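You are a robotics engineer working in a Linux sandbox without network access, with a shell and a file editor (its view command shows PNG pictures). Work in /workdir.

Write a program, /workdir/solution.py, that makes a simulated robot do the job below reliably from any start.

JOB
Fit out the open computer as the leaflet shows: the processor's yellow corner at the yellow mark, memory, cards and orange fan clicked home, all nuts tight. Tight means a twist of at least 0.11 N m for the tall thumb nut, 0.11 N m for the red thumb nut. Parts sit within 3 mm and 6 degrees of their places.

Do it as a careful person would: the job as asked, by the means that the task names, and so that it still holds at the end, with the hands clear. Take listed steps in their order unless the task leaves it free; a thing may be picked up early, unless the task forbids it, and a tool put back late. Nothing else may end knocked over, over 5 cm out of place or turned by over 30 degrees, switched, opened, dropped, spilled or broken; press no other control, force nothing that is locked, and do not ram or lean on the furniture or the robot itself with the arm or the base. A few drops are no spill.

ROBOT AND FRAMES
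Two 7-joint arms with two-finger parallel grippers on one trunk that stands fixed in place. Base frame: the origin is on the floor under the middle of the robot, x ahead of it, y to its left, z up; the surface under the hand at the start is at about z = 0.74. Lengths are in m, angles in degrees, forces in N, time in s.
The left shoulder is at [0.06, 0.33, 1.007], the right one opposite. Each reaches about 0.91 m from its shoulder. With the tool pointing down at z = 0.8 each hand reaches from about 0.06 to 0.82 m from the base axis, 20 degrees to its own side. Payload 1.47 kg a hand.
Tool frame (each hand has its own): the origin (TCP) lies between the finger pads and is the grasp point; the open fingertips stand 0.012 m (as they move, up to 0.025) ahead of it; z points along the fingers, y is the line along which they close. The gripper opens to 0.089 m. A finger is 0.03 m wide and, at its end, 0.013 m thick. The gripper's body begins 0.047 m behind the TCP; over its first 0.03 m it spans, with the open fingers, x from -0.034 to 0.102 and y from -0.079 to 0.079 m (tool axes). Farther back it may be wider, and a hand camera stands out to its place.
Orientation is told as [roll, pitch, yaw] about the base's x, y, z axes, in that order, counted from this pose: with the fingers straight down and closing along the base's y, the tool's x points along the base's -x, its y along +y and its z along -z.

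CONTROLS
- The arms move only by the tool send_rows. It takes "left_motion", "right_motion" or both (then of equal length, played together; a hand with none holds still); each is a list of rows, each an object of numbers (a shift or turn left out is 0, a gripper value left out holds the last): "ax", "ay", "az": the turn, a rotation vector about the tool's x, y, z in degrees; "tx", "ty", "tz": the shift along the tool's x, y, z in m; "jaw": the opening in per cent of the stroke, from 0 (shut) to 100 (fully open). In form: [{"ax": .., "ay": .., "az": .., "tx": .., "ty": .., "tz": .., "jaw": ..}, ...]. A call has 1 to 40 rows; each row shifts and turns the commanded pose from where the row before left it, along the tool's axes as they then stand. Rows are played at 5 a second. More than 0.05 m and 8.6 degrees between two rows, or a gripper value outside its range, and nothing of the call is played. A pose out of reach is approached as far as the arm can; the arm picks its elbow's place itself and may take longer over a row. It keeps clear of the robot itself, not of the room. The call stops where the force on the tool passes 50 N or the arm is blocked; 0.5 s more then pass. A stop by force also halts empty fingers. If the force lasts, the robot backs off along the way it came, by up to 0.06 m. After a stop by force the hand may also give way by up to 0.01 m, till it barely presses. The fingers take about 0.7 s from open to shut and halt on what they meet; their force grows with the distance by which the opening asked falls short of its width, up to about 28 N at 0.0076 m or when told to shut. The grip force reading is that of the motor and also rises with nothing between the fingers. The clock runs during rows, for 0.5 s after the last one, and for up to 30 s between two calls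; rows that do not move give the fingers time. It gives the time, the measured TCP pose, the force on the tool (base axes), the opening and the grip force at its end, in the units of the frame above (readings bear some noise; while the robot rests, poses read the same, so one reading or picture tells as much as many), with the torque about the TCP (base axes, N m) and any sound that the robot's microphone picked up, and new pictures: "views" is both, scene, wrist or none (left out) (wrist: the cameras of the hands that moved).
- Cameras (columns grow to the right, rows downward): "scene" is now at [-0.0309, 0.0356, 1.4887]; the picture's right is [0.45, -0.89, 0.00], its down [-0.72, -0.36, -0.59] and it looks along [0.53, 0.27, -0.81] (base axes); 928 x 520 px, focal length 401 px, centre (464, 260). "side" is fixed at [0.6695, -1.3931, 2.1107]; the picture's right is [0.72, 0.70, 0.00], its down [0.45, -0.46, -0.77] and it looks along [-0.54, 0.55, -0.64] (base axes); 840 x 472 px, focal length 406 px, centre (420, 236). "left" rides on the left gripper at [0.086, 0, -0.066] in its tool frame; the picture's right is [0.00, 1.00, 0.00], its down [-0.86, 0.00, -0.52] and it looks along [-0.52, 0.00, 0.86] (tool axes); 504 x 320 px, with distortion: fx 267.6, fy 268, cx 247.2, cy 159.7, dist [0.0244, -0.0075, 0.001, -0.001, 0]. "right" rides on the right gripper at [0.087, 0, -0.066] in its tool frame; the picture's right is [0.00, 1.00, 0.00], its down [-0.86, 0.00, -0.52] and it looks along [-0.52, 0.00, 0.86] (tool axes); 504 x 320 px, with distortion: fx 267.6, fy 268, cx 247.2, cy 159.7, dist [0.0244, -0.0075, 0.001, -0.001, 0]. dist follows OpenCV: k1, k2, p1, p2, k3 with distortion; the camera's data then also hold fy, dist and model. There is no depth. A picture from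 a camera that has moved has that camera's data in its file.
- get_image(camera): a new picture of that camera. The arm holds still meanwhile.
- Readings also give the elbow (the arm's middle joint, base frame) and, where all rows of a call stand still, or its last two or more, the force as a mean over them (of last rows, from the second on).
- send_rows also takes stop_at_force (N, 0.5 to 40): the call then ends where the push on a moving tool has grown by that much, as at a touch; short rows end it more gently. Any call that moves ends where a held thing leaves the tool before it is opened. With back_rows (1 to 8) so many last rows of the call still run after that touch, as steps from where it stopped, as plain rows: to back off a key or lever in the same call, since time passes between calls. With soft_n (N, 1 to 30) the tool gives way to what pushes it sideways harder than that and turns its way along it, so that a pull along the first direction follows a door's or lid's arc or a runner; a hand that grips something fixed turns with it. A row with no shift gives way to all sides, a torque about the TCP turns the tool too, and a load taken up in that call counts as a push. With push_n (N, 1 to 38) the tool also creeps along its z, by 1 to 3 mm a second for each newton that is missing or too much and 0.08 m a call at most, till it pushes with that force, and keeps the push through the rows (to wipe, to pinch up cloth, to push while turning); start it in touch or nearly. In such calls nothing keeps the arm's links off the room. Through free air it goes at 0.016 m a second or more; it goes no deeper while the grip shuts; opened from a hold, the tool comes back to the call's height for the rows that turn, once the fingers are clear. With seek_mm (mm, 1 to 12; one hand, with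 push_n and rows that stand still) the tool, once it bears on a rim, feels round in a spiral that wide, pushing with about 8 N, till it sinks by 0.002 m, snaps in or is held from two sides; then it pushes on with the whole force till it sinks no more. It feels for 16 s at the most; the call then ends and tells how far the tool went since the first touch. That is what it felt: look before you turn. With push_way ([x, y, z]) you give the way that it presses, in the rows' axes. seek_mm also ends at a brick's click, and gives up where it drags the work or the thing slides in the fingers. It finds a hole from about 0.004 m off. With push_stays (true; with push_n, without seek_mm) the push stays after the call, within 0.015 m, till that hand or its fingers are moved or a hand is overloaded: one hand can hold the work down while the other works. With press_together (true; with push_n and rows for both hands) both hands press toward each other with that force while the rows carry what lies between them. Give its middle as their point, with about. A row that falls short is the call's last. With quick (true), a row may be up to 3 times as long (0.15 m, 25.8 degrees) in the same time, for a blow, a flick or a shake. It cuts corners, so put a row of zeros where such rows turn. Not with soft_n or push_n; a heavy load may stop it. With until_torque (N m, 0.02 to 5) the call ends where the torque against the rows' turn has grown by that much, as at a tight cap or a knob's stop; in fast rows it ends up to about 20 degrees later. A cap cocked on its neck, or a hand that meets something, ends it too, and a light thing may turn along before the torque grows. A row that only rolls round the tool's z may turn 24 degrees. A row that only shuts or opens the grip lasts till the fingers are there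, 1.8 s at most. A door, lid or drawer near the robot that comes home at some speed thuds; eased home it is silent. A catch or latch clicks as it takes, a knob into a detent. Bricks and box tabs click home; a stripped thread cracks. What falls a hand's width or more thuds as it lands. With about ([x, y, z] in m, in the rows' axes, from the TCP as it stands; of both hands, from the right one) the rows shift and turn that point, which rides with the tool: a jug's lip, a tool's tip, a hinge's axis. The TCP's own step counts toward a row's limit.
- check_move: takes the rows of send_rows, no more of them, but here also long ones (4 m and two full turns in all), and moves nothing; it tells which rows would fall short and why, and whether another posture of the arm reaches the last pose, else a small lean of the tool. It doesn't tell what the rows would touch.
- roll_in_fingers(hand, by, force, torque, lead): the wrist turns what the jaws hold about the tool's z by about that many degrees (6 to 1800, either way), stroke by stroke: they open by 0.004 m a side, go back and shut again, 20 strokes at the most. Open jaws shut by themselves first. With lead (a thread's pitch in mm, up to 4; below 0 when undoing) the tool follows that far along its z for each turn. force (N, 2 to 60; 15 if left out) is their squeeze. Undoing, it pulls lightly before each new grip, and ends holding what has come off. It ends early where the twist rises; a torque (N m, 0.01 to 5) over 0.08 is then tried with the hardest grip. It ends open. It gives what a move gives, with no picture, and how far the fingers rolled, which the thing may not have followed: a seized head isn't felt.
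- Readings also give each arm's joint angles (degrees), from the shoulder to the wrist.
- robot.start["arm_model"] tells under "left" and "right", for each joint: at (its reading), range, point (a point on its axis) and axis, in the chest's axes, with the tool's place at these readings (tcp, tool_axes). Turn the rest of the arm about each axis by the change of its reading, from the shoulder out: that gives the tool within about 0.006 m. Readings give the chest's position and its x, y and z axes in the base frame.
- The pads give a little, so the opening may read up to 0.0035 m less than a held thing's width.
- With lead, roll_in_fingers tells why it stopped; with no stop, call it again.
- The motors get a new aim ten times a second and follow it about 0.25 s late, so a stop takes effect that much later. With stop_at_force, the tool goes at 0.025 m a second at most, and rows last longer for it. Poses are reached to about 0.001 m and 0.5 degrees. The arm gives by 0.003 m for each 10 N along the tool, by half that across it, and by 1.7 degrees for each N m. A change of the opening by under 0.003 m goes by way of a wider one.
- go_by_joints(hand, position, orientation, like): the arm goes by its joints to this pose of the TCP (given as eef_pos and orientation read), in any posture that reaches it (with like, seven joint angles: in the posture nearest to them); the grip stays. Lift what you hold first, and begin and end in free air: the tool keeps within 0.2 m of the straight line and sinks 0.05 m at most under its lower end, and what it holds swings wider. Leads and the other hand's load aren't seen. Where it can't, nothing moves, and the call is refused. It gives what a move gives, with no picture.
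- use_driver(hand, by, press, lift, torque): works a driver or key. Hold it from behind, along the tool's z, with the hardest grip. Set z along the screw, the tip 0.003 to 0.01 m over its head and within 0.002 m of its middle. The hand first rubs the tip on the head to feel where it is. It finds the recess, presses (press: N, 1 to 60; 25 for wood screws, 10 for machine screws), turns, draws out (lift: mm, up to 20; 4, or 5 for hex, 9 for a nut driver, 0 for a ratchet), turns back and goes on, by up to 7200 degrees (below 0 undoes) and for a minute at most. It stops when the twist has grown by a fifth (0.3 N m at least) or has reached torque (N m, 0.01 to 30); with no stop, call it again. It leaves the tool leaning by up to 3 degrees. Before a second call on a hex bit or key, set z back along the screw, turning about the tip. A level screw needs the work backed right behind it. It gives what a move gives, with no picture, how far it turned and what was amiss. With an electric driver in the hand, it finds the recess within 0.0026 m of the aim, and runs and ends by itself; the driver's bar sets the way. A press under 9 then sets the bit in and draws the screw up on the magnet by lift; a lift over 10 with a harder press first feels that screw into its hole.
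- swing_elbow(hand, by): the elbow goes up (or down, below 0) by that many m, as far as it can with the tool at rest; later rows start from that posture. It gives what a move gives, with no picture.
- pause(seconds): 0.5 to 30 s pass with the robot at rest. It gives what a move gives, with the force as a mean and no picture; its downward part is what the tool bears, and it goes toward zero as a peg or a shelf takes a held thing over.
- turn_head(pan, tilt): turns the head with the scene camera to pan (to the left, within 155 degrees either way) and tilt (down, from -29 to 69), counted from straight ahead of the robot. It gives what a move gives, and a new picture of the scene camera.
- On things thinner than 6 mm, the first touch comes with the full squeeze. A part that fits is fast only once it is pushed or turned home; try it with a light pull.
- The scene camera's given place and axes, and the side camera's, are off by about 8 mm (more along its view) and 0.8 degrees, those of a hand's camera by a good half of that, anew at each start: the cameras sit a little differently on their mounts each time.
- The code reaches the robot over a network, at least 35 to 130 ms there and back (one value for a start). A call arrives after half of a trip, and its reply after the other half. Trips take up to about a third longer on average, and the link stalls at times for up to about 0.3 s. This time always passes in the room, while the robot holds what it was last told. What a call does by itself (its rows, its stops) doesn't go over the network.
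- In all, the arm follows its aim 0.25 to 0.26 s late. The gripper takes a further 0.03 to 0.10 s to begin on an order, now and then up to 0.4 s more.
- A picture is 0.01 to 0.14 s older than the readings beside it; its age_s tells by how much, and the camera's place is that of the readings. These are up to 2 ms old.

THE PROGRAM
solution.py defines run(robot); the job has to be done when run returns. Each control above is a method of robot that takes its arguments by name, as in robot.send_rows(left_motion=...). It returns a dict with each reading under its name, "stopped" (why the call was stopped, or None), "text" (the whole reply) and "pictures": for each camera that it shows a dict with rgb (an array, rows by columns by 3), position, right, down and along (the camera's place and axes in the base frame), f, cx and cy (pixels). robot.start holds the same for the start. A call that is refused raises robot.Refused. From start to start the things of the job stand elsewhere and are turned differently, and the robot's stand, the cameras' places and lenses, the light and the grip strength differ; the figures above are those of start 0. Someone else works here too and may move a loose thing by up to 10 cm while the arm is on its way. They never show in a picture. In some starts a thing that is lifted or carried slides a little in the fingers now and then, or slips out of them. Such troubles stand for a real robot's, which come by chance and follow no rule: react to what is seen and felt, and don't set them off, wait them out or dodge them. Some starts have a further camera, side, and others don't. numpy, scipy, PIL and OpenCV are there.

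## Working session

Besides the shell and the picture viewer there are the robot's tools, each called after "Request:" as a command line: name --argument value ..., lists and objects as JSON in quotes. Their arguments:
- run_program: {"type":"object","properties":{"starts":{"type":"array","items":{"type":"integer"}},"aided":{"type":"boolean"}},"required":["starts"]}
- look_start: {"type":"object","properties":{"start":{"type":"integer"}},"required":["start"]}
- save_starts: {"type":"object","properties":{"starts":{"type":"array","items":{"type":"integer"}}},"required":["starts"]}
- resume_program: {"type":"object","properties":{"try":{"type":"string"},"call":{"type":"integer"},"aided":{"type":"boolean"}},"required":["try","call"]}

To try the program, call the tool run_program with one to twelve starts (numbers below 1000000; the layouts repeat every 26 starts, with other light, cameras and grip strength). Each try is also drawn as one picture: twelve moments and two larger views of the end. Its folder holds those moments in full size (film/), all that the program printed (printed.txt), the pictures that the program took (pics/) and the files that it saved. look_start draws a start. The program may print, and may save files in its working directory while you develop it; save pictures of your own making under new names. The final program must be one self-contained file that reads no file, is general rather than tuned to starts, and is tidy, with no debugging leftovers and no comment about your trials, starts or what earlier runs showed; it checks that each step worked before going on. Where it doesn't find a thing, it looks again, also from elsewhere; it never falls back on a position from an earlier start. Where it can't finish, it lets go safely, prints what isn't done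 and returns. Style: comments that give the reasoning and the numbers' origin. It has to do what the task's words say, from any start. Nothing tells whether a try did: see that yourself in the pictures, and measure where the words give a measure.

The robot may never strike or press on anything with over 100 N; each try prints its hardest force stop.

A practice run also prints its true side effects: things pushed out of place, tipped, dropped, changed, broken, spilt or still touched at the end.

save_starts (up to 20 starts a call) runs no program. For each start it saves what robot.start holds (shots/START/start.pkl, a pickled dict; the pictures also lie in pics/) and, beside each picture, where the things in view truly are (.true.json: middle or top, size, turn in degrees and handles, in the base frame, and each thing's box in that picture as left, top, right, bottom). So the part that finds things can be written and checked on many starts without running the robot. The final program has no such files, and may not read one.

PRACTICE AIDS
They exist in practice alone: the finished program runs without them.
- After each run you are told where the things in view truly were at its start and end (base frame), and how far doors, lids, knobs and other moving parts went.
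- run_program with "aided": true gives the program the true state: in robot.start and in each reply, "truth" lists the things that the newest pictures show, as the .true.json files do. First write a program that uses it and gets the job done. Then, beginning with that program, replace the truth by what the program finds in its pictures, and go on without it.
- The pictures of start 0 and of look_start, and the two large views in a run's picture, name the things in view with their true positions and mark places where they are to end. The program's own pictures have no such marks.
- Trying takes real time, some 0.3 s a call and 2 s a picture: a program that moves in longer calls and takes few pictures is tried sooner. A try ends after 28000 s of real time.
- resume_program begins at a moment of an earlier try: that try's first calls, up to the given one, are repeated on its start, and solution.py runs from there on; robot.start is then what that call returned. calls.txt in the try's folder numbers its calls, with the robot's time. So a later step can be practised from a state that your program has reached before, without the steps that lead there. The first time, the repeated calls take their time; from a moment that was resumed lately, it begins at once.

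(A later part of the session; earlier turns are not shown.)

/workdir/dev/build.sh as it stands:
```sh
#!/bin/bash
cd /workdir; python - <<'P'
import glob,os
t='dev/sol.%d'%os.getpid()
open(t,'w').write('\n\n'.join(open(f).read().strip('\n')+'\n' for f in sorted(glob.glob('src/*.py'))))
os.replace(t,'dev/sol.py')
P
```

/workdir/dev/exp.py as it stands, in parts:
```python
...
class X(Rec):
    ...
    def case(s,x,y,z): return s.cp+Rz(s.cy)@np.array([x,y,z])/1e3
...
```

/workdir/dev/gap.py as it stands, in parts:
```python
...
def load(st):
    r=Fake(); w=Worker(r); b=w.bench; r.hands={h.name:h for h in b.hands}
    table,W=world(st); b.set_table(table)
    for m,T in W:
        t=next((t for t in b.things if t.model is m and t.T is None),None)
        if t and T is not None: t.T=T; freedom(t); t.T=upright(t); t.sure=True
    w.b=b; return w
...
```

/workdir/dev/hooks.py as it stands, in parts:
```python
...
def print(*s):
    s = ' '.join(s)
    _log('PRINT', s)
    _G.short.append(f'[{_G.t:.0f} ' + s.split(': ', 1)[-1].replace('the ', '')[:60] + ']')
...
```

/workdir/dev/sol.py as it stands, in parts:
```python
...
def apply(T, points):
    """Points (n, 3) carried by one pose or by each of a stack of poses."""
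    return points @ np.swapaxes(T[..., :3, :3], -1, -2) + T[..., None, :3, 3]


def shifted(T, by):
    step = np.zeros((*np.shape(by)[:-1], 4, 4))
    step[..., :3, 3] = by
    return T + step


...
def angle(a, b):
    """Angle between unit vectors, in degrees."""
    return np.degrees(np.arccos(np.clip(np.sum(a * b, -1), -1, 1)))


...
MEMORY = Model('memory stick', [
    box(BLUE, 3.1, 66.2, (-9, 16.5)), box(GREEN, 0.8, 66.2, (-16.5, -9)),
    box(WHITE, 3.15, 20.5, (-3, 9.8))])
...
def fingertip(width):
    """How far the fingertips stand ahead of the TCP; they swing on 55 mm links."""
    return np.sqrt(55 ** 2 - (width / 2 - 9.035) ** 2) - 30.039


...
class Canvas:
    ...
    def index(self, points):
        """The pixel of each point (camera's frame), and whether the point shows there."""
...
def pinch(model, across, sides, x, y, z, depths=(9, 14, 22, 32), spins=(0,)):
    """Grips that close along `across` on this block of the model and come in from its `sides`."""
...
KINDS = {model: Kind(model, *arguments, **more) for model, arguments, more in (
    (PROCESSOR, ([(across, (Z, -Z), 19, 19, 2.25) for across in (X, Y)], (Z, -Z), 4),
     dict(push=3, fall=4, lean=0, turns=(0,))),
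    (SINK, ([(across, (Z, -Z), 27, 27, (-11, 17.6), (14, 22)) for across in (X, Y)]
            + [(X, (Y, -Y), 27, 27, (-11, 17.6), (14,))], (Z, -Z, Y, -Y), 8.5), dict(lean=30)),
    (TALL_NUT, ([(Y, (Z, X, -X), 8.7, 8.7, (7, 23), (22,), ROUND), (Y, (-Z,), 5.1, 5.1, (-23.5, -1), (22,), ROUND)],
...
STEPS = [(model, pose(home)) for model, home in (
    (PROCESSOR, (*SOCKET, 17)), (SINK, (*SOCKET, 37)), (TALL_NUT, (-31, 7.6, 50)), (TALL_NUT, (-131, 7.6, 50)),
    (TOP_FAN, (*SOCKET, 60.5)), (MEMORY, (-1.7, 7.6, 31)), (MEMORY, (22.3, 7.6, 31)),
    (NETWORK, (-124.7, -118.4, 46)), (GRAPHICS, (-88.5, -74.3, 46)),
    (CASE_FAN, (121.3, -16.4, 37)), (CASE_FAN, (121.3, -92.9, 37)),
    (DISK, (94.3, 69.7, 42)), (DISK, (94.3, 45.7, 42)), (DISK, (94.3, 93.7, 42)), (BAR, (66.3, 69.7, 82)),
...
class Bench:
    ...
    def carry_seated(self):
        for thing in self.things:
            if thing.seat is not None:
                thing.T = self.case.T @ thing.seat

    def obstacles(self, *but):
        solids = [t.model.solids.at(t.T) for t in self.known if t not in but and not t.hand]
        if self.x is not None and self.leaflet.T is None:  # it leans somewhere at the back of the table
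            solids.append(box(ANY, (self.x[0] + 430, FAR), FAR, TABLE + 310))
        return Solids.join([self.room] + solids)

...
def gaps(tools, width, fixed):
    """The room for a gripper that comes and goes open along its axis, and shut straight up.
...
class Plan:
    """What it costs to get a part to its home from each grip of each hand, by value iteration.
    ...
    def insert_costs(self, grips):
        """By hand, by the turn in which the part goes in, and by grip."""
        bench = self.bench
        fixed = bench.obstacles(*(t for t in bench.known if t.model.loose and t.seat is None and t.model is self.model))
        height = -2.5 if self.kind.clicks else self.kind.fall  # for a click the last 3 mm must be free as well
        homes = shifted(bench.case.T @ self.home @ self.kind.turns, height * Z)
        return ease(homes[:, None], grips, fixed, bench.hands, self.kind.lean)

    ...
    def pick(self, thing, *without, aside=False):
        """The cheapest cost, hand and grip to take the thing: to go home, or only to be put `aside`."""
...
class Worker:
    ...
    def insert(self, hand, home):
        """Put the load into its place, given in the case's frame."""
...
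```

```bash
cd /workdir && cat src/20_models.py && cat dev/gap.py && sed -n 1,80p dev/fake.py
```

```text
# -------------------------------------------------------------------- models
# All sizes were measured in the hand cameras' pictures.  A part's frame has its origin in
# the middle of the part and, when the part is home, the axes of the case.

# A paint looks different where it faces up and where it faces sideways, so it has two shades.
SHADES, SIDE = 32, 1
(ANY, CLOTH, GREEN, BLUE, RED, YELLOW, ORANGE, WOOD, BLACK, DARK, METAL, WHITE, TEAL, GOLD,
 VENEER, PRINT) = range(0, SHADES, 2)


def box(paint, x, y, z, kind=BOX):
    """Each extent is (from, to), or one number for that much to either side of 0."""
    ends = np.array([sorted(e) if np.ndim(e) else (-e, e) for e in (x, y, z)], float)
    return Solids(pose(ends.mean(1))[None], np.diff(ends).T / 2, np.array([kind]), np.array([paint]))


def rod(paint, radius, x, y, z):
    """The one coordinate that is given as (from, to) names the axis."""
    axis = [np.ndim(e) for e in (x, y, z)].index(1)
    solid = box(paint, radius, radius, np.ptp((x, y, z)[axis]) / 2, ROD)
    return solid.at(pose([np.mean(e) for e in (x, y, z)], (90 * Y, 90 * X, 0 * Z)[axis]))


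def tray(paint, x, y, z, wall):
    """Four walls, given by their outer faces."""
    return Solids.join([box(paint, (x[0], x[0] + wall), y, z), box(paint, (x[1] - wall, x[1]), y, z),
                        box(paint, x, (y[0], y[0] + wall), z), box(paint, x, (y[1] - wall, y[1]), z)])


def edges_of(half, kind):
    """Points and directions along the edges of one solid, about 4 mm apart."""
    if kind == ROD:
        turn = np.linspace(0, 2 * np.pi, int(8 + half[0]), endpoint=False)
        c, s = np.cos(turn), np.sin(turn)
        return [np.column_stack([c * half[0], s * half[0], 0 * c + z, -s, c, 0 * c])
                for z in (-half[2], half[2])]
    ring = [(-1, -1), (1, -1), (1, 1), (-1, 1)] if kind == BOX else [(-1, -1), (1, -1), (-1, 1)]
    lines = [((*a, z), (*b, z)) for a, b in zip(ring, ring[1:] + ring[:1]) for z in (-1, 1)]
    out = []
    for a, b in half * np.array(lines + [((*a, -1), (*a, 1)) for a in ring]):
        count = int(min(norm(b - a) / 4 + 0.3, 20))
        share = (np.arange(count)[:, None] + 1) / (count + 1)
        out.append(np.hstack([a + share * (b - a), np.tile(unit(b - a), (count, 1))]))
    return out


def skin_of(solids, count):
    """Points spread evenly over the outside: places, normals, paints and the area of each."""
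    faces = 4 * solids.half.prod(1, keepdims=True) / solids.half
    pick = np.searchsorted(np.cumsum(faces) / faces.sum(), RANDOM.random(20 * count))
    which, axis = np.divmod(pick, 3)
    normal = np.eye(3)[axis] * RANDOM.choice((-1, 1), (len(pick), 1))
    p = np.where(normal != 0, normal, RANDOM.uniform(-1, 1, normal.shape))
    curved = (solids.kind[which] == ROD) & (axis < 2)
    p[curved, :2] = normal[curved, :2] = unit(p[curved, :2])
    R = solids.T[which, :3, :3]
    normal = np.einsum('nij,nj->ni', R, normal)
    p = np.einsum('nij,nj->ni', R, p * solids.half[which]) + solids.T[which, :3, 3]
    keep = np.flatnonzero(solids.contain(p - 0.02 * normal) & ~solids.contain(p + 0.02 * normal))
    area = 2 * faces.sum() * len(keep) / len(p)
    # Farthest-point thinning spreads them much more evenly than chance would.
    spots, chosen = np.hstack([p, 5 * normal])[keep], [0]
    gap = norm(spots - spots[0])
    while len(chosen) < min(count, len(keep)):
        chosen.append(gap.argmax())
        gap = np.minimum(gap, norm(spots - spots[chosen[-1]]))
    keep = keep[chosen]
    return p[keep], normal[keep], solids.paint[which[keep]], area / len(keep)


def resting_sides(solids, edge_points):
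    """The directions that may point up on a table: faces of the hull with the centre of mass over them."""
    hull = ConvexHull(np.vstack([edge_points, *solids[solids.kind != ROD].corners()])).equations
    centre = np.average(solids.T[:, :3, 3], 0, solids.half.prod(1))
    feet = centre - (hull[:, :3] @ centre + hull[:, 3])[:, None] * hull[:, :3]
    return -hull[(feet @ hull[:, :3].T + hull[:, 3]).max(1) < 1e-3, :3]


class Model:
    """The solids of a thing, with sample points on their edges and on their outside."""

    def __init__(self, name, solids, points=160, loose=True, yaw=180):
        self.name, self.solids, self.loose, self.yaw = name, Solids.join(solids), loose, yaw
        edges = [np.vstack(edges_of(h, k)) for h, k in zip(self.solids.half, self.solids.kind)]
        self.edge_point = np.vstack([apply(T, e[:, :3]) for T, e in zip(self.solids.T, edges)])
        self.edge_way = np.vstack([e[:, 3:] @ T[:3, :3].T for T, e in zip(self.solids.T, edges)])
        self.skin, self.normal, self.paint, self.area = skin_of(self.solids, points)
        self.shades = np.union1d(self.paint, self.paint + SIDE)
        self.corners = self.solids.corners().reshape(-1, 3)
        self.radius = norm(self.corners).max()
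        self.ups = resting_sides(self.solids, self.edge_point) if loose else Z[None]
        # Turned about its first solid, which is its most striking one, it looks much the same.
        pivot = pose(self.solids.T[0, :3, 3])
        turns = [0 * Z, 180 * Z, 180 * X, 180 * Y, 90 * Z, -90 * Z, 90 * X, -90 * X]
        self.lookalikes = pivot @ pose(turn=turns[:8 if loose else 1 + yaw // 180]) @ inverse(pivot)


def fitting(paint, x, y, top):
    """A glossy block on the board; its sides mirror the board's green."""
    return Solids.join([box(GREEN, x, y, (12, top - 2)), box(paint, x, y, (top - 2, top))])


SOCKET = (-81, 7.6)
CASE = Model('case', [
    box(METAL, (-165.5, 153), 135, (0, 7)),
    box(GREEN, (-162.5, 36.2), (-126, 76.2), (7, 11.7)),
    *(box(METAL, (-165.5, 153), (133.3 * s, 135.2 * s), (7, 25.2)) for s in (-1, 1)),
    box(METAL, (-165.5, -163.8), 135.2, (7, 93.6)),
    box(BLACK, (153, 165), 134.5, (0, 93.6)),
    Solids.join([
        box(BLACK, 22.4, 22.4, (12, 14)), box(GOLD, 16.35, 16.35, (14, 14.2)),
        *(box(BLACK, (11, 22.2), (20, 22.2), (12, 19)).at(spin(Z, a)) for a in (0, 90, 180, 270)),
        *(box(BLACK, (20, 22.2), (11, 22.2), (12, 19)).at(spin(Z, a)) for a in (0, 90, 180, 270)),
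        *(rod(paint, 2.3, x, 0, z) for x in (-50, 50) for paint, z in ((GREEN, (12, 31)), (METAL, (31, 33))))
    ]).at(pose((*SOCKET, 0))),
    box(YELLOW, (-115.5, -97.3), (-26.8, -8.7), (11.7, 12.2), WEDGE),
    *(rod(paint, 2.6, -111 + 12 * k, 55.8, z) for k in range(6) for paint, z in ((GREEN, (12, 20)), (METAL, (20, 21)))),
    *(fitting(BLUE, (x - 4.55, x + 4.55), (-62.6, 77.7), 18.5) for x in (-1.7, 22.3)),
    fitting(WHITE, (-126.7, -35.2), (-73.2, -64.2), 18.4),
    fitting(WHITE, (-126.7, -97.3), (-117.3, -108.3), 18.4),
    fitting(DARK, (-20.2, 14), (-115.5, -86.4), 17.8),
    fitting(METAL, (-163.8, -152.2), (-41.3, 60.5), 29.5),
    *(tray(BLACK, (40.7, 148), (y - 8.4, y + 8.4), (7, 32), 2.6) for y in (45.7, 69.7, 93.7)),
    *(box(BLACK, (43, 146), (y - 6, y + 6), (7, 7.1)) for y in (45.7, 69.7, 93.7)),
    *(tray(BLACK, (105.3, 137.4), (y - 33.7, y + 33.7), (7, 27.2), 2.8) for y in (-16.4, -92.9)),
    *(rod(METAL, radius, 66.3, y, z) for y in (21.5, 117.9) for radius, z in ((4.4, (7, 77)), (2.5, (77, 93)))),
    tray(METAL, (-160, -1.7), (77.8, 126), (7, 24), 3)], points=700, loose=False)

PROCESSOR = Model('processor', [
    box(GREEN, 19, 19, (-2.25, -0.75)), box(WHITE, 16.2, 16.2, (-0.75, 2.25)),
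    box(YELLOW, (-16, -3.1), (-16, -3.1), (2, 2.3), WEDGE)])
SINK = Model('heat sink', [
    box(METAL, 27, 27, (-11, 17.6)), box(METAL, 60, 9, (-12.5, -10.5)), box(ORANGE, 18, 18, (-17.5, -12.5)),
    *(rod(BLACK, 2.6, x, 0, (-12.55, -10.45)) for x in (-50, 50))])
TALL_NUT = Model('tall thumb nut', [
    rod(GOLD, 8.7, 0, 0, (12, 23)), rod(GOLD, 5.1, 0, 0, (-23.5, 12)), rod(BLACK, 2.5, 0, 0, (-23.55, -22))])
RED_NUT = Model('red thumb nut', [
    rod(RED, 10.5, 0, 0, (-0.6, 9.5)), rod(RED, 6.6, 0, 0, (-10, -0.6)), rod(BLACK, 2.5, 0, 0, (-10.05, -9))])
TOP_FAN = Model('orange fan', [box(BLACK, 29.7, 29.7, (-9.5, 9.2)), rod(ORANGE, 27, 0, 0, (0, 9.4))])
MEMORY = Model('memory stick', [
    box(BLUE, 3.1, 66.2, (-9, 16.5)), box(GREEN, 0.8, 66.2, (-16.5, -9)),
    box(WHITE, 3.15, 20.5, (-3, 9.8))])
GRAPHICS = Model('graphics card', [
    box(RED, (-72, 73), (4.8, 6.4), (-24.6, 27.7)), box(GOLD, (-33.9, 49.1), (4.8, 6.4), (-32, -24.6)),
    box(METAL, (-73, -72), (-8.7, 8), (-24.6, 32)), box(RED, (-42, 52), (-8.3, 4.8), (-20, 24.6)),
    rod(BLACK, 18.5, 4.7, (-8.4, 0), 2)])
NETWORK = Model('network card', [
    box(GREEN, (-35.5, 36.5), (4.8, 6.4), (-24.6, 28)), box(GOLD, (2, 23.2), (4.8, 6.4), (-32, -24.6)),
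    box(METAL, (-36.5, -35.5), (-8.7, 8), (-24.6, 32)), box(DARK, (-1.9, 24), (-1.6, 4.8), (-2.4, 23.3)),
    box(METAL, (-35.5, -17.7), (-7.8, 4.8), (-12.3, 1.2))])
CASE_FAN = Model('case fan', [box(BLACK, 12.2, 29.5, 29.6), rod(METAL, 11.5, (-12.4, 12.4), 0, 0)])
DISK = Model('disk drive', [
    box(METAL, 50, 4.7, 35), box(WHITE, 36, 4.75, (-20, 13)), box(TEAL, 36, 4.75, (13, 25))])
BAR = Model('clamp bar', [box(YELLOW, 9, 60, 5), *(rod(BLACK, 2.8, 0, y, (-5.05, 5.05)) for y in (-48.2, 48.2))])
SUPPLY = Model('power supply', [box(DARK, 74.8, 20, 41), box(WHITE, 35.5, 20.05, (-12.7, 27))])

RACK = Model('rack', [
    box(WOOD, 143.5, 80.5, (0, 10.5)),
    *(box(WOOD, (x - 4.5, x + 4.5), 70, (10, 18.5)) for x in (-126.5, -84.5)),
    *(box(WOOD, (x - 8, x + 8), (46 * s, 63 * s), (10, 30)) for x in (-126.5, -84.5) for s in (-1, 1)),
    box(WOOD, (-46, -37), (-15.5, 18.5), (10, 18.5)), box(WOOD, (-57, -38), (45.5, 56.5), (10, 19)),
    box(WOOD, (-4, 5), 48, (10, 18.5)), box(WOOD, (-14, -6), 41, (10, 23)),
    *(box(WOOD, (x - 8.5, x + 8.5), 54, (10, 25.7)) for x in (42.3, 84.3, 126.3))], points=300, loose=False)
PEG_BOARD = Model('peg board', [box(WOOD, 110, 24.8, (0, 9.7)), box(WOOD, (75, 95.5), 10, (9.7, 18))], loose=False)
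LEAFLET = Model('leaflet', [
    box(WHITE, (0, 4), 209, (4, 340)).at(spin(Y, 30)), box(PRINT, (-0.1, 1), 200, (13, 330)).at(spin(Y, 30)),
    box(WHITE, (0, 180), 209, (0, 4))], points=400, loose=False, yaw=15)
# Where parts normally stand in the rack; a search begins there as well as everywhere else.
RACK_SLOTS = {MEMORY: pose([(-126.8, 0, 28), (-84.8, 0, 28)]), NETWORK: pose([(-48.8, 13, 44)], -90 * Z),
              GRAPHICS: pose([(-6.2, 7.5, 44)], -90 * Z), DISK: pose([(x, 0, 47) for x in (42.5, 84.5, 126.5)], 90 * Z)}


def fingertip(width):
    """How far the fingertips stand ahead of the TCP; they swing on 55 mm links."""
    return np.sqrt(55 ** 2 - (width / 2 - 9.035) ** 2) - 30.039


def fingers(width):
    """Each is a pad with a rib on its back, under two links; the outer one's size was measured by touch."""
    y, tip = width / 2, fingertip(width)
    one = Solids.join([box(ANY, 16, (y, y + 6), (tip - 41, tip)), box(ANY, 9, (y, y + 12.5), (tip - 41, tip - 5)),
                       box(ANY, 15, (y, y + 20), (tip - 70, tip - 38)), box(ANY, 11, (y, y + 36), (tip - 70, tip - 37))])
    return Solids.join([one, one.at(spin(Z, 180))])


# The gripper's body with its two outer knuckles, which stand out at any opening, and the wrist's end.
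PALM = Solids.join([box(ANY, 8, 76, (-57, -43)), box(ANY, 8, 84, (-90, -57)), box(ANY, (-27, 36), 51, (-155, -47)),
                    box(ANY, (-57, -27), 17, (-120, -84)), rod(ANY, 42, 0, 0, (-270, -155))])
CAMERA = Solids.join([box(ANY, (73, 111), 21, (-100, -67)), box(ANY, (36, 90), 17, (-128, -95))])
"""gap.py LAYOUT MODEL: why the parts of a model cannot be gripped in a saved world"""
import sys; sys.path.insert(0,'/workdir/dev')
from rp import *
def load(st):
    r=Fake(); w=Worker(r); b=w.bench; r.hands={h.name:h for h in b.hands}
    table,W=world(st); b.set_table(table)
    for m,T in W:
        t=next((t for t in b.things if t.model is m and t.T is None),None)
        if t and T is not None: t.T=T; freedom(t); t.T=upright(t); t.sure=True
    w.b=b; return w
if __name__=='__main__':
    for a in sys.argv[1:]:
        st,name=a.split(':'); w=load(int(st)); print('==',st,'table',w.b.x,w.b.y)
        for t in w.b.known:
            if t.model.name.startswith(name):
                p=Plan(w.b,t.model,dict(STEPS)[t.model]); p.allow_handover(); c=p.pick(t)[0]
                print('up',t.T[2,:3].round(2),'cost',round(c,1))
                if c>30: why(w,t)
"""kinematic dry run of the worker on saved worlds (no vision)"""
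import sys; sys.path.insert(0,'/workdir/dev')
from off import *
import traceback
START=pickle.load(open('/workdir/shots/0/start.pkl','rb')); START['arm_model']=pickle.load(open('/workdir/dev/arm0.pkl','rb'))
class Fake:
    class Refused(Exception): pass
    start=START
    def __init__(s): s.t=0; s.grip=0; s.cmd={}; s.q={}; s.w={}; s.gos=0; s.floor=None
    def reply(s,h,text=''):
        T=s.cmd[h]
        return {h+'_eef_pos':T[:3,3]/1000,h+'_orientation':Rotation.from_matrix((T@DOWN)[:3,:3]).as_euler('xyz',degrees=True),h+'_width':s.w.get(h,89)/1000,h+'_joint angles':s.q[h],'stopped':None,'text':text}
    def go_by_joints(s,hand,position,orientation,like):
        s.t+=np.abs(np.array(like)-s.hands[hand].joints).max()/55+1; s.gos+=1
        s.cmd[hand]=tool_pose(np.array(position)*1e3,orientation); s.q[hand]=np.array(like); return s.reply(hand)
    def send_rows(s,left_motion=None,right_motion=None,**kw):
        h='left' if left_motion else 'right'; H=s.hands[h]; T=s.cmd.get(h,H.tool); s.q.setdefault(h,H.joints); rows=left_motion or right_motion
        assert len(rows)<=40
        stop=None
        for r in rows:
            t=np.array([r.get(k,0) for k in('tx','ty','tz')])*1e3; a=np.array([r.get(k,0) for k in('ax','ay','az')])
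            assert norm(t)<50 and norm(a)<8.6,(t,a)
            T=T@pose(t,a); s.t+=max(0.2,norm(t)/25*('stop_at_force' in kw))
            if 'stop_at_force' in kw and s.floor is not None and (low:=fingers(H.width).at(T).corners()[...,2].min()-s.floor)<0: T=shifted(T,-low*Z); stop='touch'; break
            if 'jaw' in r: s.w[h]=r['jaw']*.89 or s.grip; s.t+=0.5
        s.t+=0.7; s.cmd[h]=T; q,st=H.arm.postures(T[None]); k=np.abs(q[0]-s.q[h])[:,:6].sum(1).argmin()
        if H.arm.excess(T)[0]>4 or (np.abs(q[0,k]-s.q[h]).max()>100 and 'push_n' not in kw): print('   !! rows',h,s.q[h].round(),q[0,k].round(),H.arm.excess(T)[0].round())
        s.q[h]=q[0,k]; return s.reply(h,'snap' if kw.get('push_n',0)>10 else '')|{'stopped':stop}
    def roll_in_fingers(s,hand,**kw): s.t+=56; return s.reply(hand,'rose to the torque')
def world(st):
    d=pickle.load(open(f'/workdir/tmp/w{st}.pkl','rb')); c=d['table']
    return np.array([c.min(0),c.max(0)]).T[:2],[(MODELS[w[0]],w[1]) for w in d['W']]
def dry(st,only=None,verbose=False):
    r=Fake(); w=Worker(r); b=w.bench; r.hands={h.name:h for h in b.hands}; e=w.eyes; out=[]
    def survey():
        table,W=world(st); b.set_table(table)
        for m,T in W:
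            t=next((t for t in b.things if t.model is m and t.T is None),None)
            if t and T is not None: t.T=T; freedom(t); t.T=upright(t); t.sure=True
    def look(h): r.t+=1.5
    def inspect(t):
        if t.T is None: raise Mishap('missing')
        e.look_round([t.T[:3,3]],230); t.sure=True
    def seated(t,v,home): t.T=min(b.case.T@home@KINDS[t.model].turns,key=lambda T:stray(t,T)); return 1
    def nut(t,v,home): t.T=b.case.T@home; t.seat=home
    e.inspect_held=lambda h:setattr(h.load,"sure",True); e.inspect_seated=lambda t,home:setattr(t,'sure',True); e.locate_seated=seated; e.locate_nut=nut
    w.start_nut=lambda *a:None; e.survey=survey; e.look=look; e.locate=lambda *a:None; e.inspect=inspect
    def wrap(name,f):
        g=getattr(w,name)
        def h(*a):
            out.append(f(*a))
            if verbose: print(out[-1],round(time.process_time()-t0,1))
            return g(*a)
        setattr(w,name,h)
    tilt=lambda T:f'{angle(T[:3,2],-Z):.0f}'.replace('0','',1) if angle(T[:3,2],-Z)<0.5 else f'{angle(T[:3,2],-Z):.0f}'
    def tk(h,t,g): r.grip=g['width']; r.floor=max(TABLE,lowest(t.model,t.T)) if g['thin'] and not t.hand else None; return ('>' if t.hand else ' '+t.model.name.split()[0][:4]+':')+h.name[0].upper()+tilt(b.place(t)@g['T'])
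    wrap('take',tk); wrap('put_down',lambda h,p:(setattr(r,'floor',None) or 'v')+tilt(p@inverse(h.load.T))); wrap('insert',lambda h,p:(setattr(r,'floor',None) or 'i')+tilt(b.case.T@p@inverse(h.load.T)))
    sol.MISHAPS=3; sol.print=lambda s:out.append('['+s.split(': ')[-1][:40]+']') if 'in place' not in s and s.split(': ')[-1][:40] not in ''.join(out) else None
    t0=time.process_time()
    fp=w.fit_part
    def fit_part(m,home):
        n=len(out)
        try: return fp(m,home)
        except Mishap as e:
            out[n+7:]=[f' FAIL({m.name}) ']
            for h in b.hands:
                if h.load: h.let_go()
            t=next(t for t in b.things if t.model is m and t.seat is None); t.seat=home; b.carry_seated(); return t
    w.fit_part=fit_part
    try:
        survey()
        for k in only or range(len(STEPS)): w.do(k)
    except Mishap as m: out.append(f'FAIL {m}')
    except Exception: out.append(' EXC '+' | '.join(traceback.format_exc().strip().split('\n')[-4:]))
    print(st,f'cpu {time.process_time()-t0:.0f} t {r.t:.0f} go {r.gos}',''.join(out)[:700],flush=True)
    return w
if __name__=='__main__':
    for st in sys.argv[1:]: dry(int(st))
```

```bash
cd /workdir && cat src/62_eyes.py; ls runs | tail -30
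```

```text
# --------------------------------------------------------------------- looking
# How far a thing may be from where it is thought to be, in mm and degrees.  Neighbouring edge
# points err alike, so a spread that is to hold its own against them is a quarter of the true one.
STILL = np.array([4, 4, 0.2, 0.3, 0.3, 4])  # measured before, and not touched since
GRIPPED = np.array([0.2, 0.05, 0.2, 0.1, 0.5, 0.1])  # in the tool's axes, as the fingers shut on it
SLID = np.array([1.5, 0.1, 3, 0.3, 5, 0.3])  # the pads fix all but two slides and a swing
SLIDES = np.array([(x, 0, z, 0, swing, 0) for x, z, swing in (
    (0, 0, 0), (0, 6, 0), (0, 12, 0), (6, 0, 0), (-6, 0, 0), (0, 2, 10), (0, 2, -10))], float)
SEATED = np.array([0.5, 0.5, 0.05, 0.1, 0.1, 1])
STUCK = pose([8 * Z] + [6 * Z] * 4, 12 * np.array([0 * Z, X, -X, Y, -Y]))  # ways to stick above the seat
ON_STUD = np.array([0.1, 0.1, 2, 0.1, 0.1, 0.1])
DRIFT = np.array([1.5, 1.5, 0.01, 0.002, 0.002, 0.5])  # the case stands loose and creeps as parts go in


def upright(thing):
    """Of the poses in which a part looks alike, the one with z most nearly up; a lying nut gets a level y."""
    if thing.model not in KINDS:
        return thing.T
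    kind = KINDS[thing.model]
    T = max(thing.T @ kind.twins, key=lambda T: T[2, 2])
    return T @ spin(Z, np.degrees(np.arctan2(T[2, 1], T[2, 0]))) if kind.round and abs(T[2, 2]) < 0.99 else T


class Eyes:
    """Takes pictures with the hand cameras and keeps the bench's things up to date by them."""

    def __init__(self, bench):
        self.bench = bench

    def look(self, hand):
        picture = hand.picture()
        tools = {h: h.tool for h in self.bench.hands}
        # The picture and the readings each tell the tool's pose with a noise of their own.
        tools[hand] = nudged(hand.tool, difference(camera_pose(picture) @ inverse(MOUNT), hand.tool) / 2)
        robot = Solids.join([part for h, T in tools.items() for part in (
            fingers(h.width).at(T), PALM.at(T), h.arm.solids(h.joints))] + [CAMERA.at(tools[self.bench.other(hand)])])
        robot.half = robot.half + 1
        view = View(picture, hand, tools, robot, hand.mount)
        view.gain = hand.gain
        return view

    def look_at(self, hand, spots, distance):
        """One view of each spot, from directions that differ and that nothing blocks."""
        bench, other, views = self.bench, self.bench.other(hand), []
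        turns = FROM_ASIDE if other.load else FROM_ABOVE
        turns, scales = np.tile(turns, (3, 1, 1)), np.repeat([1, 1.25, 1.6], len(turns))
        sight = (turns @ hand.mount)[:, :3, :3] @ unit(Z - 0.15 * Y)  # the fingers hide the picture's foot
        if not other.load:
            bench.park(other)
        fixed, screens = bench.round_about(hand), Solids.join([bench.obstacles(), gripper(other.width).at(other.tool)])
        for spot in spots:
            tools = shifted(turns, spot - (distance * scales)[:, None] * sight - turns[:, :3, :3] @ hand.mount[:3, 3])
            joints, strain = hand.arm.postures(tools)
            cost = (strain + np.abs(joints - hand.joints).max(2) / 150).min(1) + 3 * scales
            cost += RANDOM.random(len(cost)) / 2  # so that a second look round differs from the first
            cost[(clearance(hand.body(), tools, fixed) < 15) | (norm((tools - other.tool)[:, :3, 3]) < APART)] = np.inf
            cost += 2 * (clearance(box(ANY, 1, 1, 1), pose(spot - 30 * sight), screens, -200 * sight) < 0)
            for view in views:
                toward = view.camera[:3, 3] - spot
                apart = norm(unit(toward) + sight) + norm(view.camera[:3, 0] - (tools @ hand.mount)[:, :3, 0]) / 4
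                cost += 3 * np.exp(-(apart / 0.6) ** 2) * (norm(toward) < 1.5 * distance)
            for k in np.argsort(cost)[:min(np.isfinite(cost).sum(), 4)]:
                try:
                    bench.travel(hand, tools[k], alone=False)
                except Mishap:
                    continue
                views.append(self.look(hand))
                break
        return views

    def cover(self, hand):
        """Views of the table as far as the hand sees it, row by row; each shows about 560 x 360 mm."""
        bench = self.bench
        xs, ys = (np.linspace(a + 70, b - 80, n) for (a, b), n in ((bench.x, 3), (bench.y, 6)))
        spots = np.array([(x, y, TABLE) for k, y in enumerate(ys) for x in xs[::(-1) ** k]])
        spots = spots[(norm(spots - hand.arm.shoulder) < 1000) & (spots[:, 1] < hand.arm.shoulder[1] + 500)]
        return self.look_at(hand, [spot for spot in spots if not bench.under_leaflet(spot)], 290)

    def identify(self, views, wanted, near=None, patient=True):
        """Search the views for those of the things that are lost, all over the table or `near` a spot.

        The clearest finds are taken first, and the pixels that they explain count no more.  Later
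        rounds go through the table in bands, as a false trail in one could outweigh a faint true one.
        The second tries resting poses only: two black fans side by side look like one lying across them.
        """
        bench = self.bench
        x, y = (bench.x + (-30, 30), bench.y + (-30, 30)) if near is None else near[:2, None] + (-170, 170)
        canvases = [Canvas(view, bench.known) for view in views]
        for least, floating, bands, free in ((0.55, 8, 1, 1), (0.45, 8, 2, 0), (0.45, 8, 4, 1), (0.33, 25, 3, 1))[:3 + patient]:
            for thing in [t for t in wanted if t.T is None and t.seat is None]:
                model, seeds = thing.model, [] if thing.last is None else [*thing.last @ spin(Z, (0, 180))]
                if model in RACK_SLOTS and bench.rack.T is not None:
                    seeds += [slot for T in bench.rack.T @ spin(Z, (0, 180)) for slot in T @ RACK_SLOTS[model]]
                finds = []
                for band in itertools.pairwise(np.linspace(*y, 1 + (bands if model.loose and near is None else 1))):
                    # The leaflet leans against the wall at the back.
                    found, like, met = search(model, canvases, bench.known, x + (300 * (model is LEAFLET), 0), band,
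                                              [T for T in seeds if band[0] < T[1, 3] < band[1]], free and model.loose)
                    plausible = (like > 0.3 * (met < 0.55) and not bench.under_leaflet(found.T[:3, 3])
                                 and -10 < gap_of(found, bench.known) < floating + 10 * (bench.rack.T is None))
                    if plausible and met > least if model.loose else met > (0.1 if like > 0.8 or model is RACK else 0.2):
                        finds.append((met, found))
                if finds:
                    met, found = max(finds, key=lambda find: find[0])
                    thing.T = upright(found)
                    thing.sure = not model.loose or met > 0.6 and thing.T[2, 2] > 0.9995 and model.radius > 30
                    for canvas in canvases:
                        canvas.paint(thing, keep=True)

    def survey(self):
        """Find the table, the case and everything else, and calibrate the cameras on them."""
        bench, hand = self.bench, self.bench.left
        views = []
        for goal in OVERVIEW:
            bench.travel(hand, goal)
            views.append(self.look(hand))
        hand.gain[:] = balance(views)
        bench.set_table(find_table(views))
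        self.identify(views, [bench.leaflet])
        views += self.cover(hand)
        self.identify(views[:3] + views[3::4], [bench.case])
        if bench.case.T is None:
            raise Mishap('the case is nowhere to be seen')
        close = self.look_at(hand, apply(bench.case.T, np.array([(-90, 40, 0), (-90, -60, 0), (60, -60, 0), (60, 60, 0)])), 260)
        fit([bench.case], views[:3] + close, bench.known, [LEVEL], (16, 12, 8, 5), calibrate=True)
        fit([bench.case], views + close, bench.known, [LEVEL], (6, 4, 3, 2), shaky=True, calibrate=True)
        bench.set_table(find_table(views + close))
        bench.leaflet.lose()
        self.identify(views, bench.things, patient=False)
        self.settle_rack(views)
        things = bench.known[1:]
        fit(things, views + close, bench.known, [freedom(t) for t in things], (3, 2), shaky=True, calibrate=True)
        # The right camera is calibrated on what the left one has measured.
        corner = min(apply(bench.case.T, CASE.corners * (0.7, 0.7, 0)), key=lambda p: norm(p - bench.right.arm.shoulder))
        more = self.cover(bench.right) + self.look_at(bench.right, corner + np.array([120 * X, 0 * X]), 280)
        bench.right.gain[:] = balance(more)
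        things = [t for t in things if t is not bench.leaflet]
        fit(things, more, bench.known, [STILL / 20] * len(things), (12, 8, 5, 3, 2), shaky=True, calibrate=True)
        self.identify(views + more, bench.things)

    def settle_rack(self, views):
        """The rack shows best once the parts in it are explained, and it must have them in its slots."""
        bench, rack = self.bench, self.bench.rack
        if rack.T is not None:
            rack.lose()
        self.identify(views, [rack])
        parts, turns = [t for t in bench.known if t.model in RACK_SLOTS], spin(Z, (0, 180))
        options = [] if rack.T is None else [*rack.T @ turns]
        options += [T @ inverse(slot) for t in parts if t.T[2, 2] > 0.99 for T in t.T @ turns for slot in RACK_SLOTS[t.model]]
        if options:
            rack.T = max(options, key=lambda T: sum(norm((T @ RACK_SLOTS[t.model] - t.T)[:, :3, 3]).min() < 15 for t in parts))
            refit(rack, views, bench.known)
            rack.sure = True

    def review(self, views):
        """Mark as lost the things whose colours are plainly missing where they should show."""
        bench = self.bench
        canvases = [Canvas(view, bench.known) for view in views]
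        for thing in bench.known:
            if (thing.model.loose or thing.model in (RACK, PEG_BOARD)) and not thing.hand and thing.seat is None:
                _, like, pixels = np.sum([c.paint(thing) for c in canvases], 0)
                if like < -0.5 * pixels - 100:
                    thing.lose()

    def measure(self, thing, views):
        """Fit a thing anew to close views; if it does not show in them where it was, it is lost."""
        bench = self.bench
        thing.lose()
        found, like, met = polish(thing.model, thing.last[None], [Canvas(v, bench.known) for v in views], bench.known)
        if thing.model.loose:
            met = settle(found, views, bench.known)
        if met > 0.5 and like > 0 or met > 0.35 and like > 0.5:
            thing.T, thing.sure, thing.views = upright(found), True, views

    def look_round(self, spots, distance):
        """Views of the spots by the left hand, unless only the right is free or it is much nearer."""
        hand = min(self.bench.hands, key=lambda h: norm(spots[0] - h.arm.shoulder) + 80 * (h.name == 'right') + FAR * bool(h.load))
        return self.look_at(hand, spots, distance)

    def inspect(self, thing):
        """Measure a thing closely from three sides; if it is not there, search round about, then everywhere."""
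        bench, views = self.bench, []
        if thing.T is not None:
            views = self.look_round([thing.T[:3, 3]] * 3, 220 + thing.model.radius / 2 * (not thing.model.loose))
            self.measure(thing, views)
        if thing.T is None and thing.last is not None:
            spot = np.append(thing.last[:2, 3], TABLE + 20)
            views += self.look_round(spot + 40 * np.array([X, Y, -X, -Y]), 300)
            self.review(views)
            self.identify(views, bench.things, spot)
        if thing.T is None:
            views = [view for hand in bench.hands if not hand.load for view in self.cover(hand)]
            self.review(views)
            self.identify(views, bench.things)
        thing.sought = True
        if thing.T is None:
            raise Mishap(f'the {thing.model.name} is nowhere to be seen')

    def locate(self, thing, views):
        """Measure anew a thing that should be where it was; the newest view must show it there."""
        bench, first = self.bench, thing.T
        if thing.hand:
            return self.locate_held(thing, views)
        spread = DRIFT if thing is bench.case else STILL
        share, count = fit([thing], views[-1:], bench.known, [spread], (8, 5, 3, 2))
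        if share * count < 0.25 * count - (20 if thing is bench.case else 2):  # a load may hide nearly all of the case
            thing.T, thing.sure = first, False
            raise Mishap(f'the {thing.model.name} is not where it was')
        thing.T = first
        if thing.views and thing.model.loose:
            settle(thing, thing.views + views, bench.known)
        else:
            fit([thing], views, bench.known, [spread], (8, 5, 3, 2), shaky=True)
        bench.carry_seated()

    def locate_held(self, thing, views):
        """A held thing sits as it was gripped, unless it plainly fits better where it may have slid to."""
        first, known, reaches = thing.T, self.bench.known, (12, 8, 5, 3, 2)
        share = fit([thing], views, known, [GRIPPED], reaches, shaky=True)[0]
        if share < 0.6 or stray(thing, first) > 2.5:
            options = [(first, GRIPPED, 1.2)] + [(T, SLID, 1) for T in nudged(first, SLIDES)]
            if best_fit(thing, views, known, options, reaches, shaky=True) < 0.25:
                thing.T = first

    def inspect_held(self, hand):
        """Its own camera sees a load from one side only, so the other one measures where it has slid to."""
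        bench, thing = self.bench, hand.load
        goal = shifted(hand.aim, (max(bench.x[0] + 130, 440), 130, HIGH + 90) - bench.place(thing)[:3, 3])
        thing.sure = True
        bench.travel(hand, goal)
        views = self.look_at(bench.other(hand), [bench.place(thing)[:3, 3]] * 3, 260)
        if len(views) > 1:
            self.locate_held(thing, views)

    def locate_seated(self, thing, views, home):
        """A part that was let go in its place is there, unless it plainly fits better otherwise."""
        bench = self.bench
        fit([bench.case], views, bench.known, [DRIFT], (8, 5, 3, 2), shaky=True)
        bench.carry_seated()
        T = min(bench.case.T @ home @ KINDS[thing.model].turns, key=lambda T: stray(thing, T))
        if thing.model is PROCESSOR:  # too flat for a tilt to show; colours tell which corner is the yellow one
            share = best_fit(thing, views, bench.known, [(T, PLUMB / 4, 1)], (8, 6, 4, 3, 2))
            canvases = [Canvas(view, [t for t in bench.known if t is not thing]) for view in views]
            thing.T = max(thing.T @ spin(Z, range(0, 360, 90)),
                          key=lambda T: sum(c.paint(Thing(PROCESSOR, T))[0] for c in canvases))
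            return share
        options = [(T, SEATED, 1.15), (T, LOOSE / 4, 1), (thing.T, LOOSE / 4, 1)]
        share = best_fit(thing, views, bench.known, options)
        if share < 0.6:
            share = best_fit(thing, views, bench.known, options + [(stuck, LOOSE / 4, 1) for stuck in T @ STUCK])
        return share

    def inspect_seated(self, thing, home):
        """Measure from three sides a part that should be in its place or nearly so."""
        views = self.look_round([thing.T[:3, 3]] * 3, 220)
        if self.locate_seated(thing, views, home) > 0.4:
            thing.sure = True
        else:
            self.measure(thing, views)

    def locate_nut(self, nut, views, home):
        """Measure how far down its stud a nut is."""
        bench = self.bench
        self.locate(bench.case, views)
        best_fit(nut, views, bench.known, [(bench.case.T @ shifted(home, up * Z), ON_STUD, 1) for up in (0, 3, 6)])
        nut.seat = inverse(bench.case.T) @ nut.T
026_start362
026_start363
027_start364
027_start365
027_start368
027_start369
027_start370
027_start371
027_start372
027_start374
027_start376
027_start379
027_start380
027_start385
028_start371
029_start371
030_start371
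031_start371
032_start392
032_start394
032_start396
032_start403
032_start404
032_start407
032_start408
032_start409
032_start410
032_start412
032_start413
032_start414
```

```bash
cd /workdir && cat > tmp/mem.py <<'EOF'
import sys; sys.path.insert(0,'/workdir/dev')
from gap import *
for long in (46,58):
    K=KINDS[MEMORY]
    g=np.concatenate([pinch(MEMORY,*a) for a in [(X, (Z,), 3.1, long, (-9, 16.5), (14, 20)), (X, (-Z, Y, -Y), 3.1, 66.2, (-9, 16.5), (14, 20)),(Z, (X, -X), 3.1, 66.2, 16.5)]])
    g['cost']-=g['cost'].min(); K.grips=g
    for st in (9,0,4):
        w=load(st); b=w.b
        for k in range(5):
            m,h=STEPS[k]; t=next(t for t in b.things if t.model is m and t.seat is None); t.seat=h; b.carry_seated()
        for k in (5,6):
            m,h=STEPS[k]; p=Plan(b,m,h)
            picks=[(*p.pick(t),t) for t in b.things if t.model is m and t.seat is None and t.T is not None]
            c,hand,grip,t=min(picks,key=lambda x:x[0])
            tool=t.T@grip['T']; ins=p.insert_costs(grip[None])[b.hands.index(hand),:,0]
            t.seat=h; T0=t.T; 
            fixed=b.obstacles(t); gp=gaps(tool[None],grip['width'],fixed)[0]
            b.carry_seated(); 
            tool2=shifted(b.case.T@h@K.turns[ins.argmin()],-2.5*Z)@grip['T']; gi=gaps(tool2[None],grip['width'],b.obstacles(t))[0]
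            print(long,st,k,f'cost {c:.1f} tilt {angle(tool[:3,2],-Z):.0f} tip',apply(grip['T'],fingertip(6.2)*Z).round(0),f'gap pick {gp:.1f} ins {gi:.1f}')
EOF
python3 tmp/mem.py
```

```text
46 9 5 cost 4.1 tilt 0 tip [[ 0. 30.  2.]] gap pick 3.6 ins 6.3
46 9 6 cost 5.4 tilt 15 tip [[ 0. -3.  6.]] gap pick 1.1 ins 2.3
46 0 5 cost 4.2 tilt 0 tip [[  0. -30.   2.]] gap pick 3.2 ins 6.3
46 0 6 cost 2.4 tilt 15 tip [[0. 3. 0.]] gap pick 8.0 ins 2.2
46 4 5 cost 4.1 tilt 0 tip [[ 0. 30.  2.]] gap pick 3.3 ins 6.3
46 4 6 cost 6.1 tilt 15 tip [[ 0. 27.  6.]] gap pick 3.5 ins 2.3
58 9 5 cost 5.3 tilt 0 tip [[ 0. 42.  2.]] gap pick 3.6 ins 7.5
58 9 6 cost 2.3 tilt 15 tip [[0. 3. 0.]] gap pick 8.0 ins 2.3
58 0 5 cost 5.4 tilt 0 tip [[  0. -42.   2.]] gap pick 3.2 ins 7.5
58 0 6 cost 2.4 tilt 15 tip [[0. 3. 0.]] gap pick 8.0 ins 2.2
58 4 5 cost 5.3 tilt 0 tip [[ 0. 42.  2.]] gap pick 3.4 ins 7.5
58 4 6 cost 2.4 tilt 15 tip [[0. 3. 0.]] gap pick 8.0 ins 2.3
```

```bash
cd /workdir && dev/build.sh && cat dev/sol.py dev/hooks.py > solution.py && python -m py_compile solution.py
```

```text
(no output)
```

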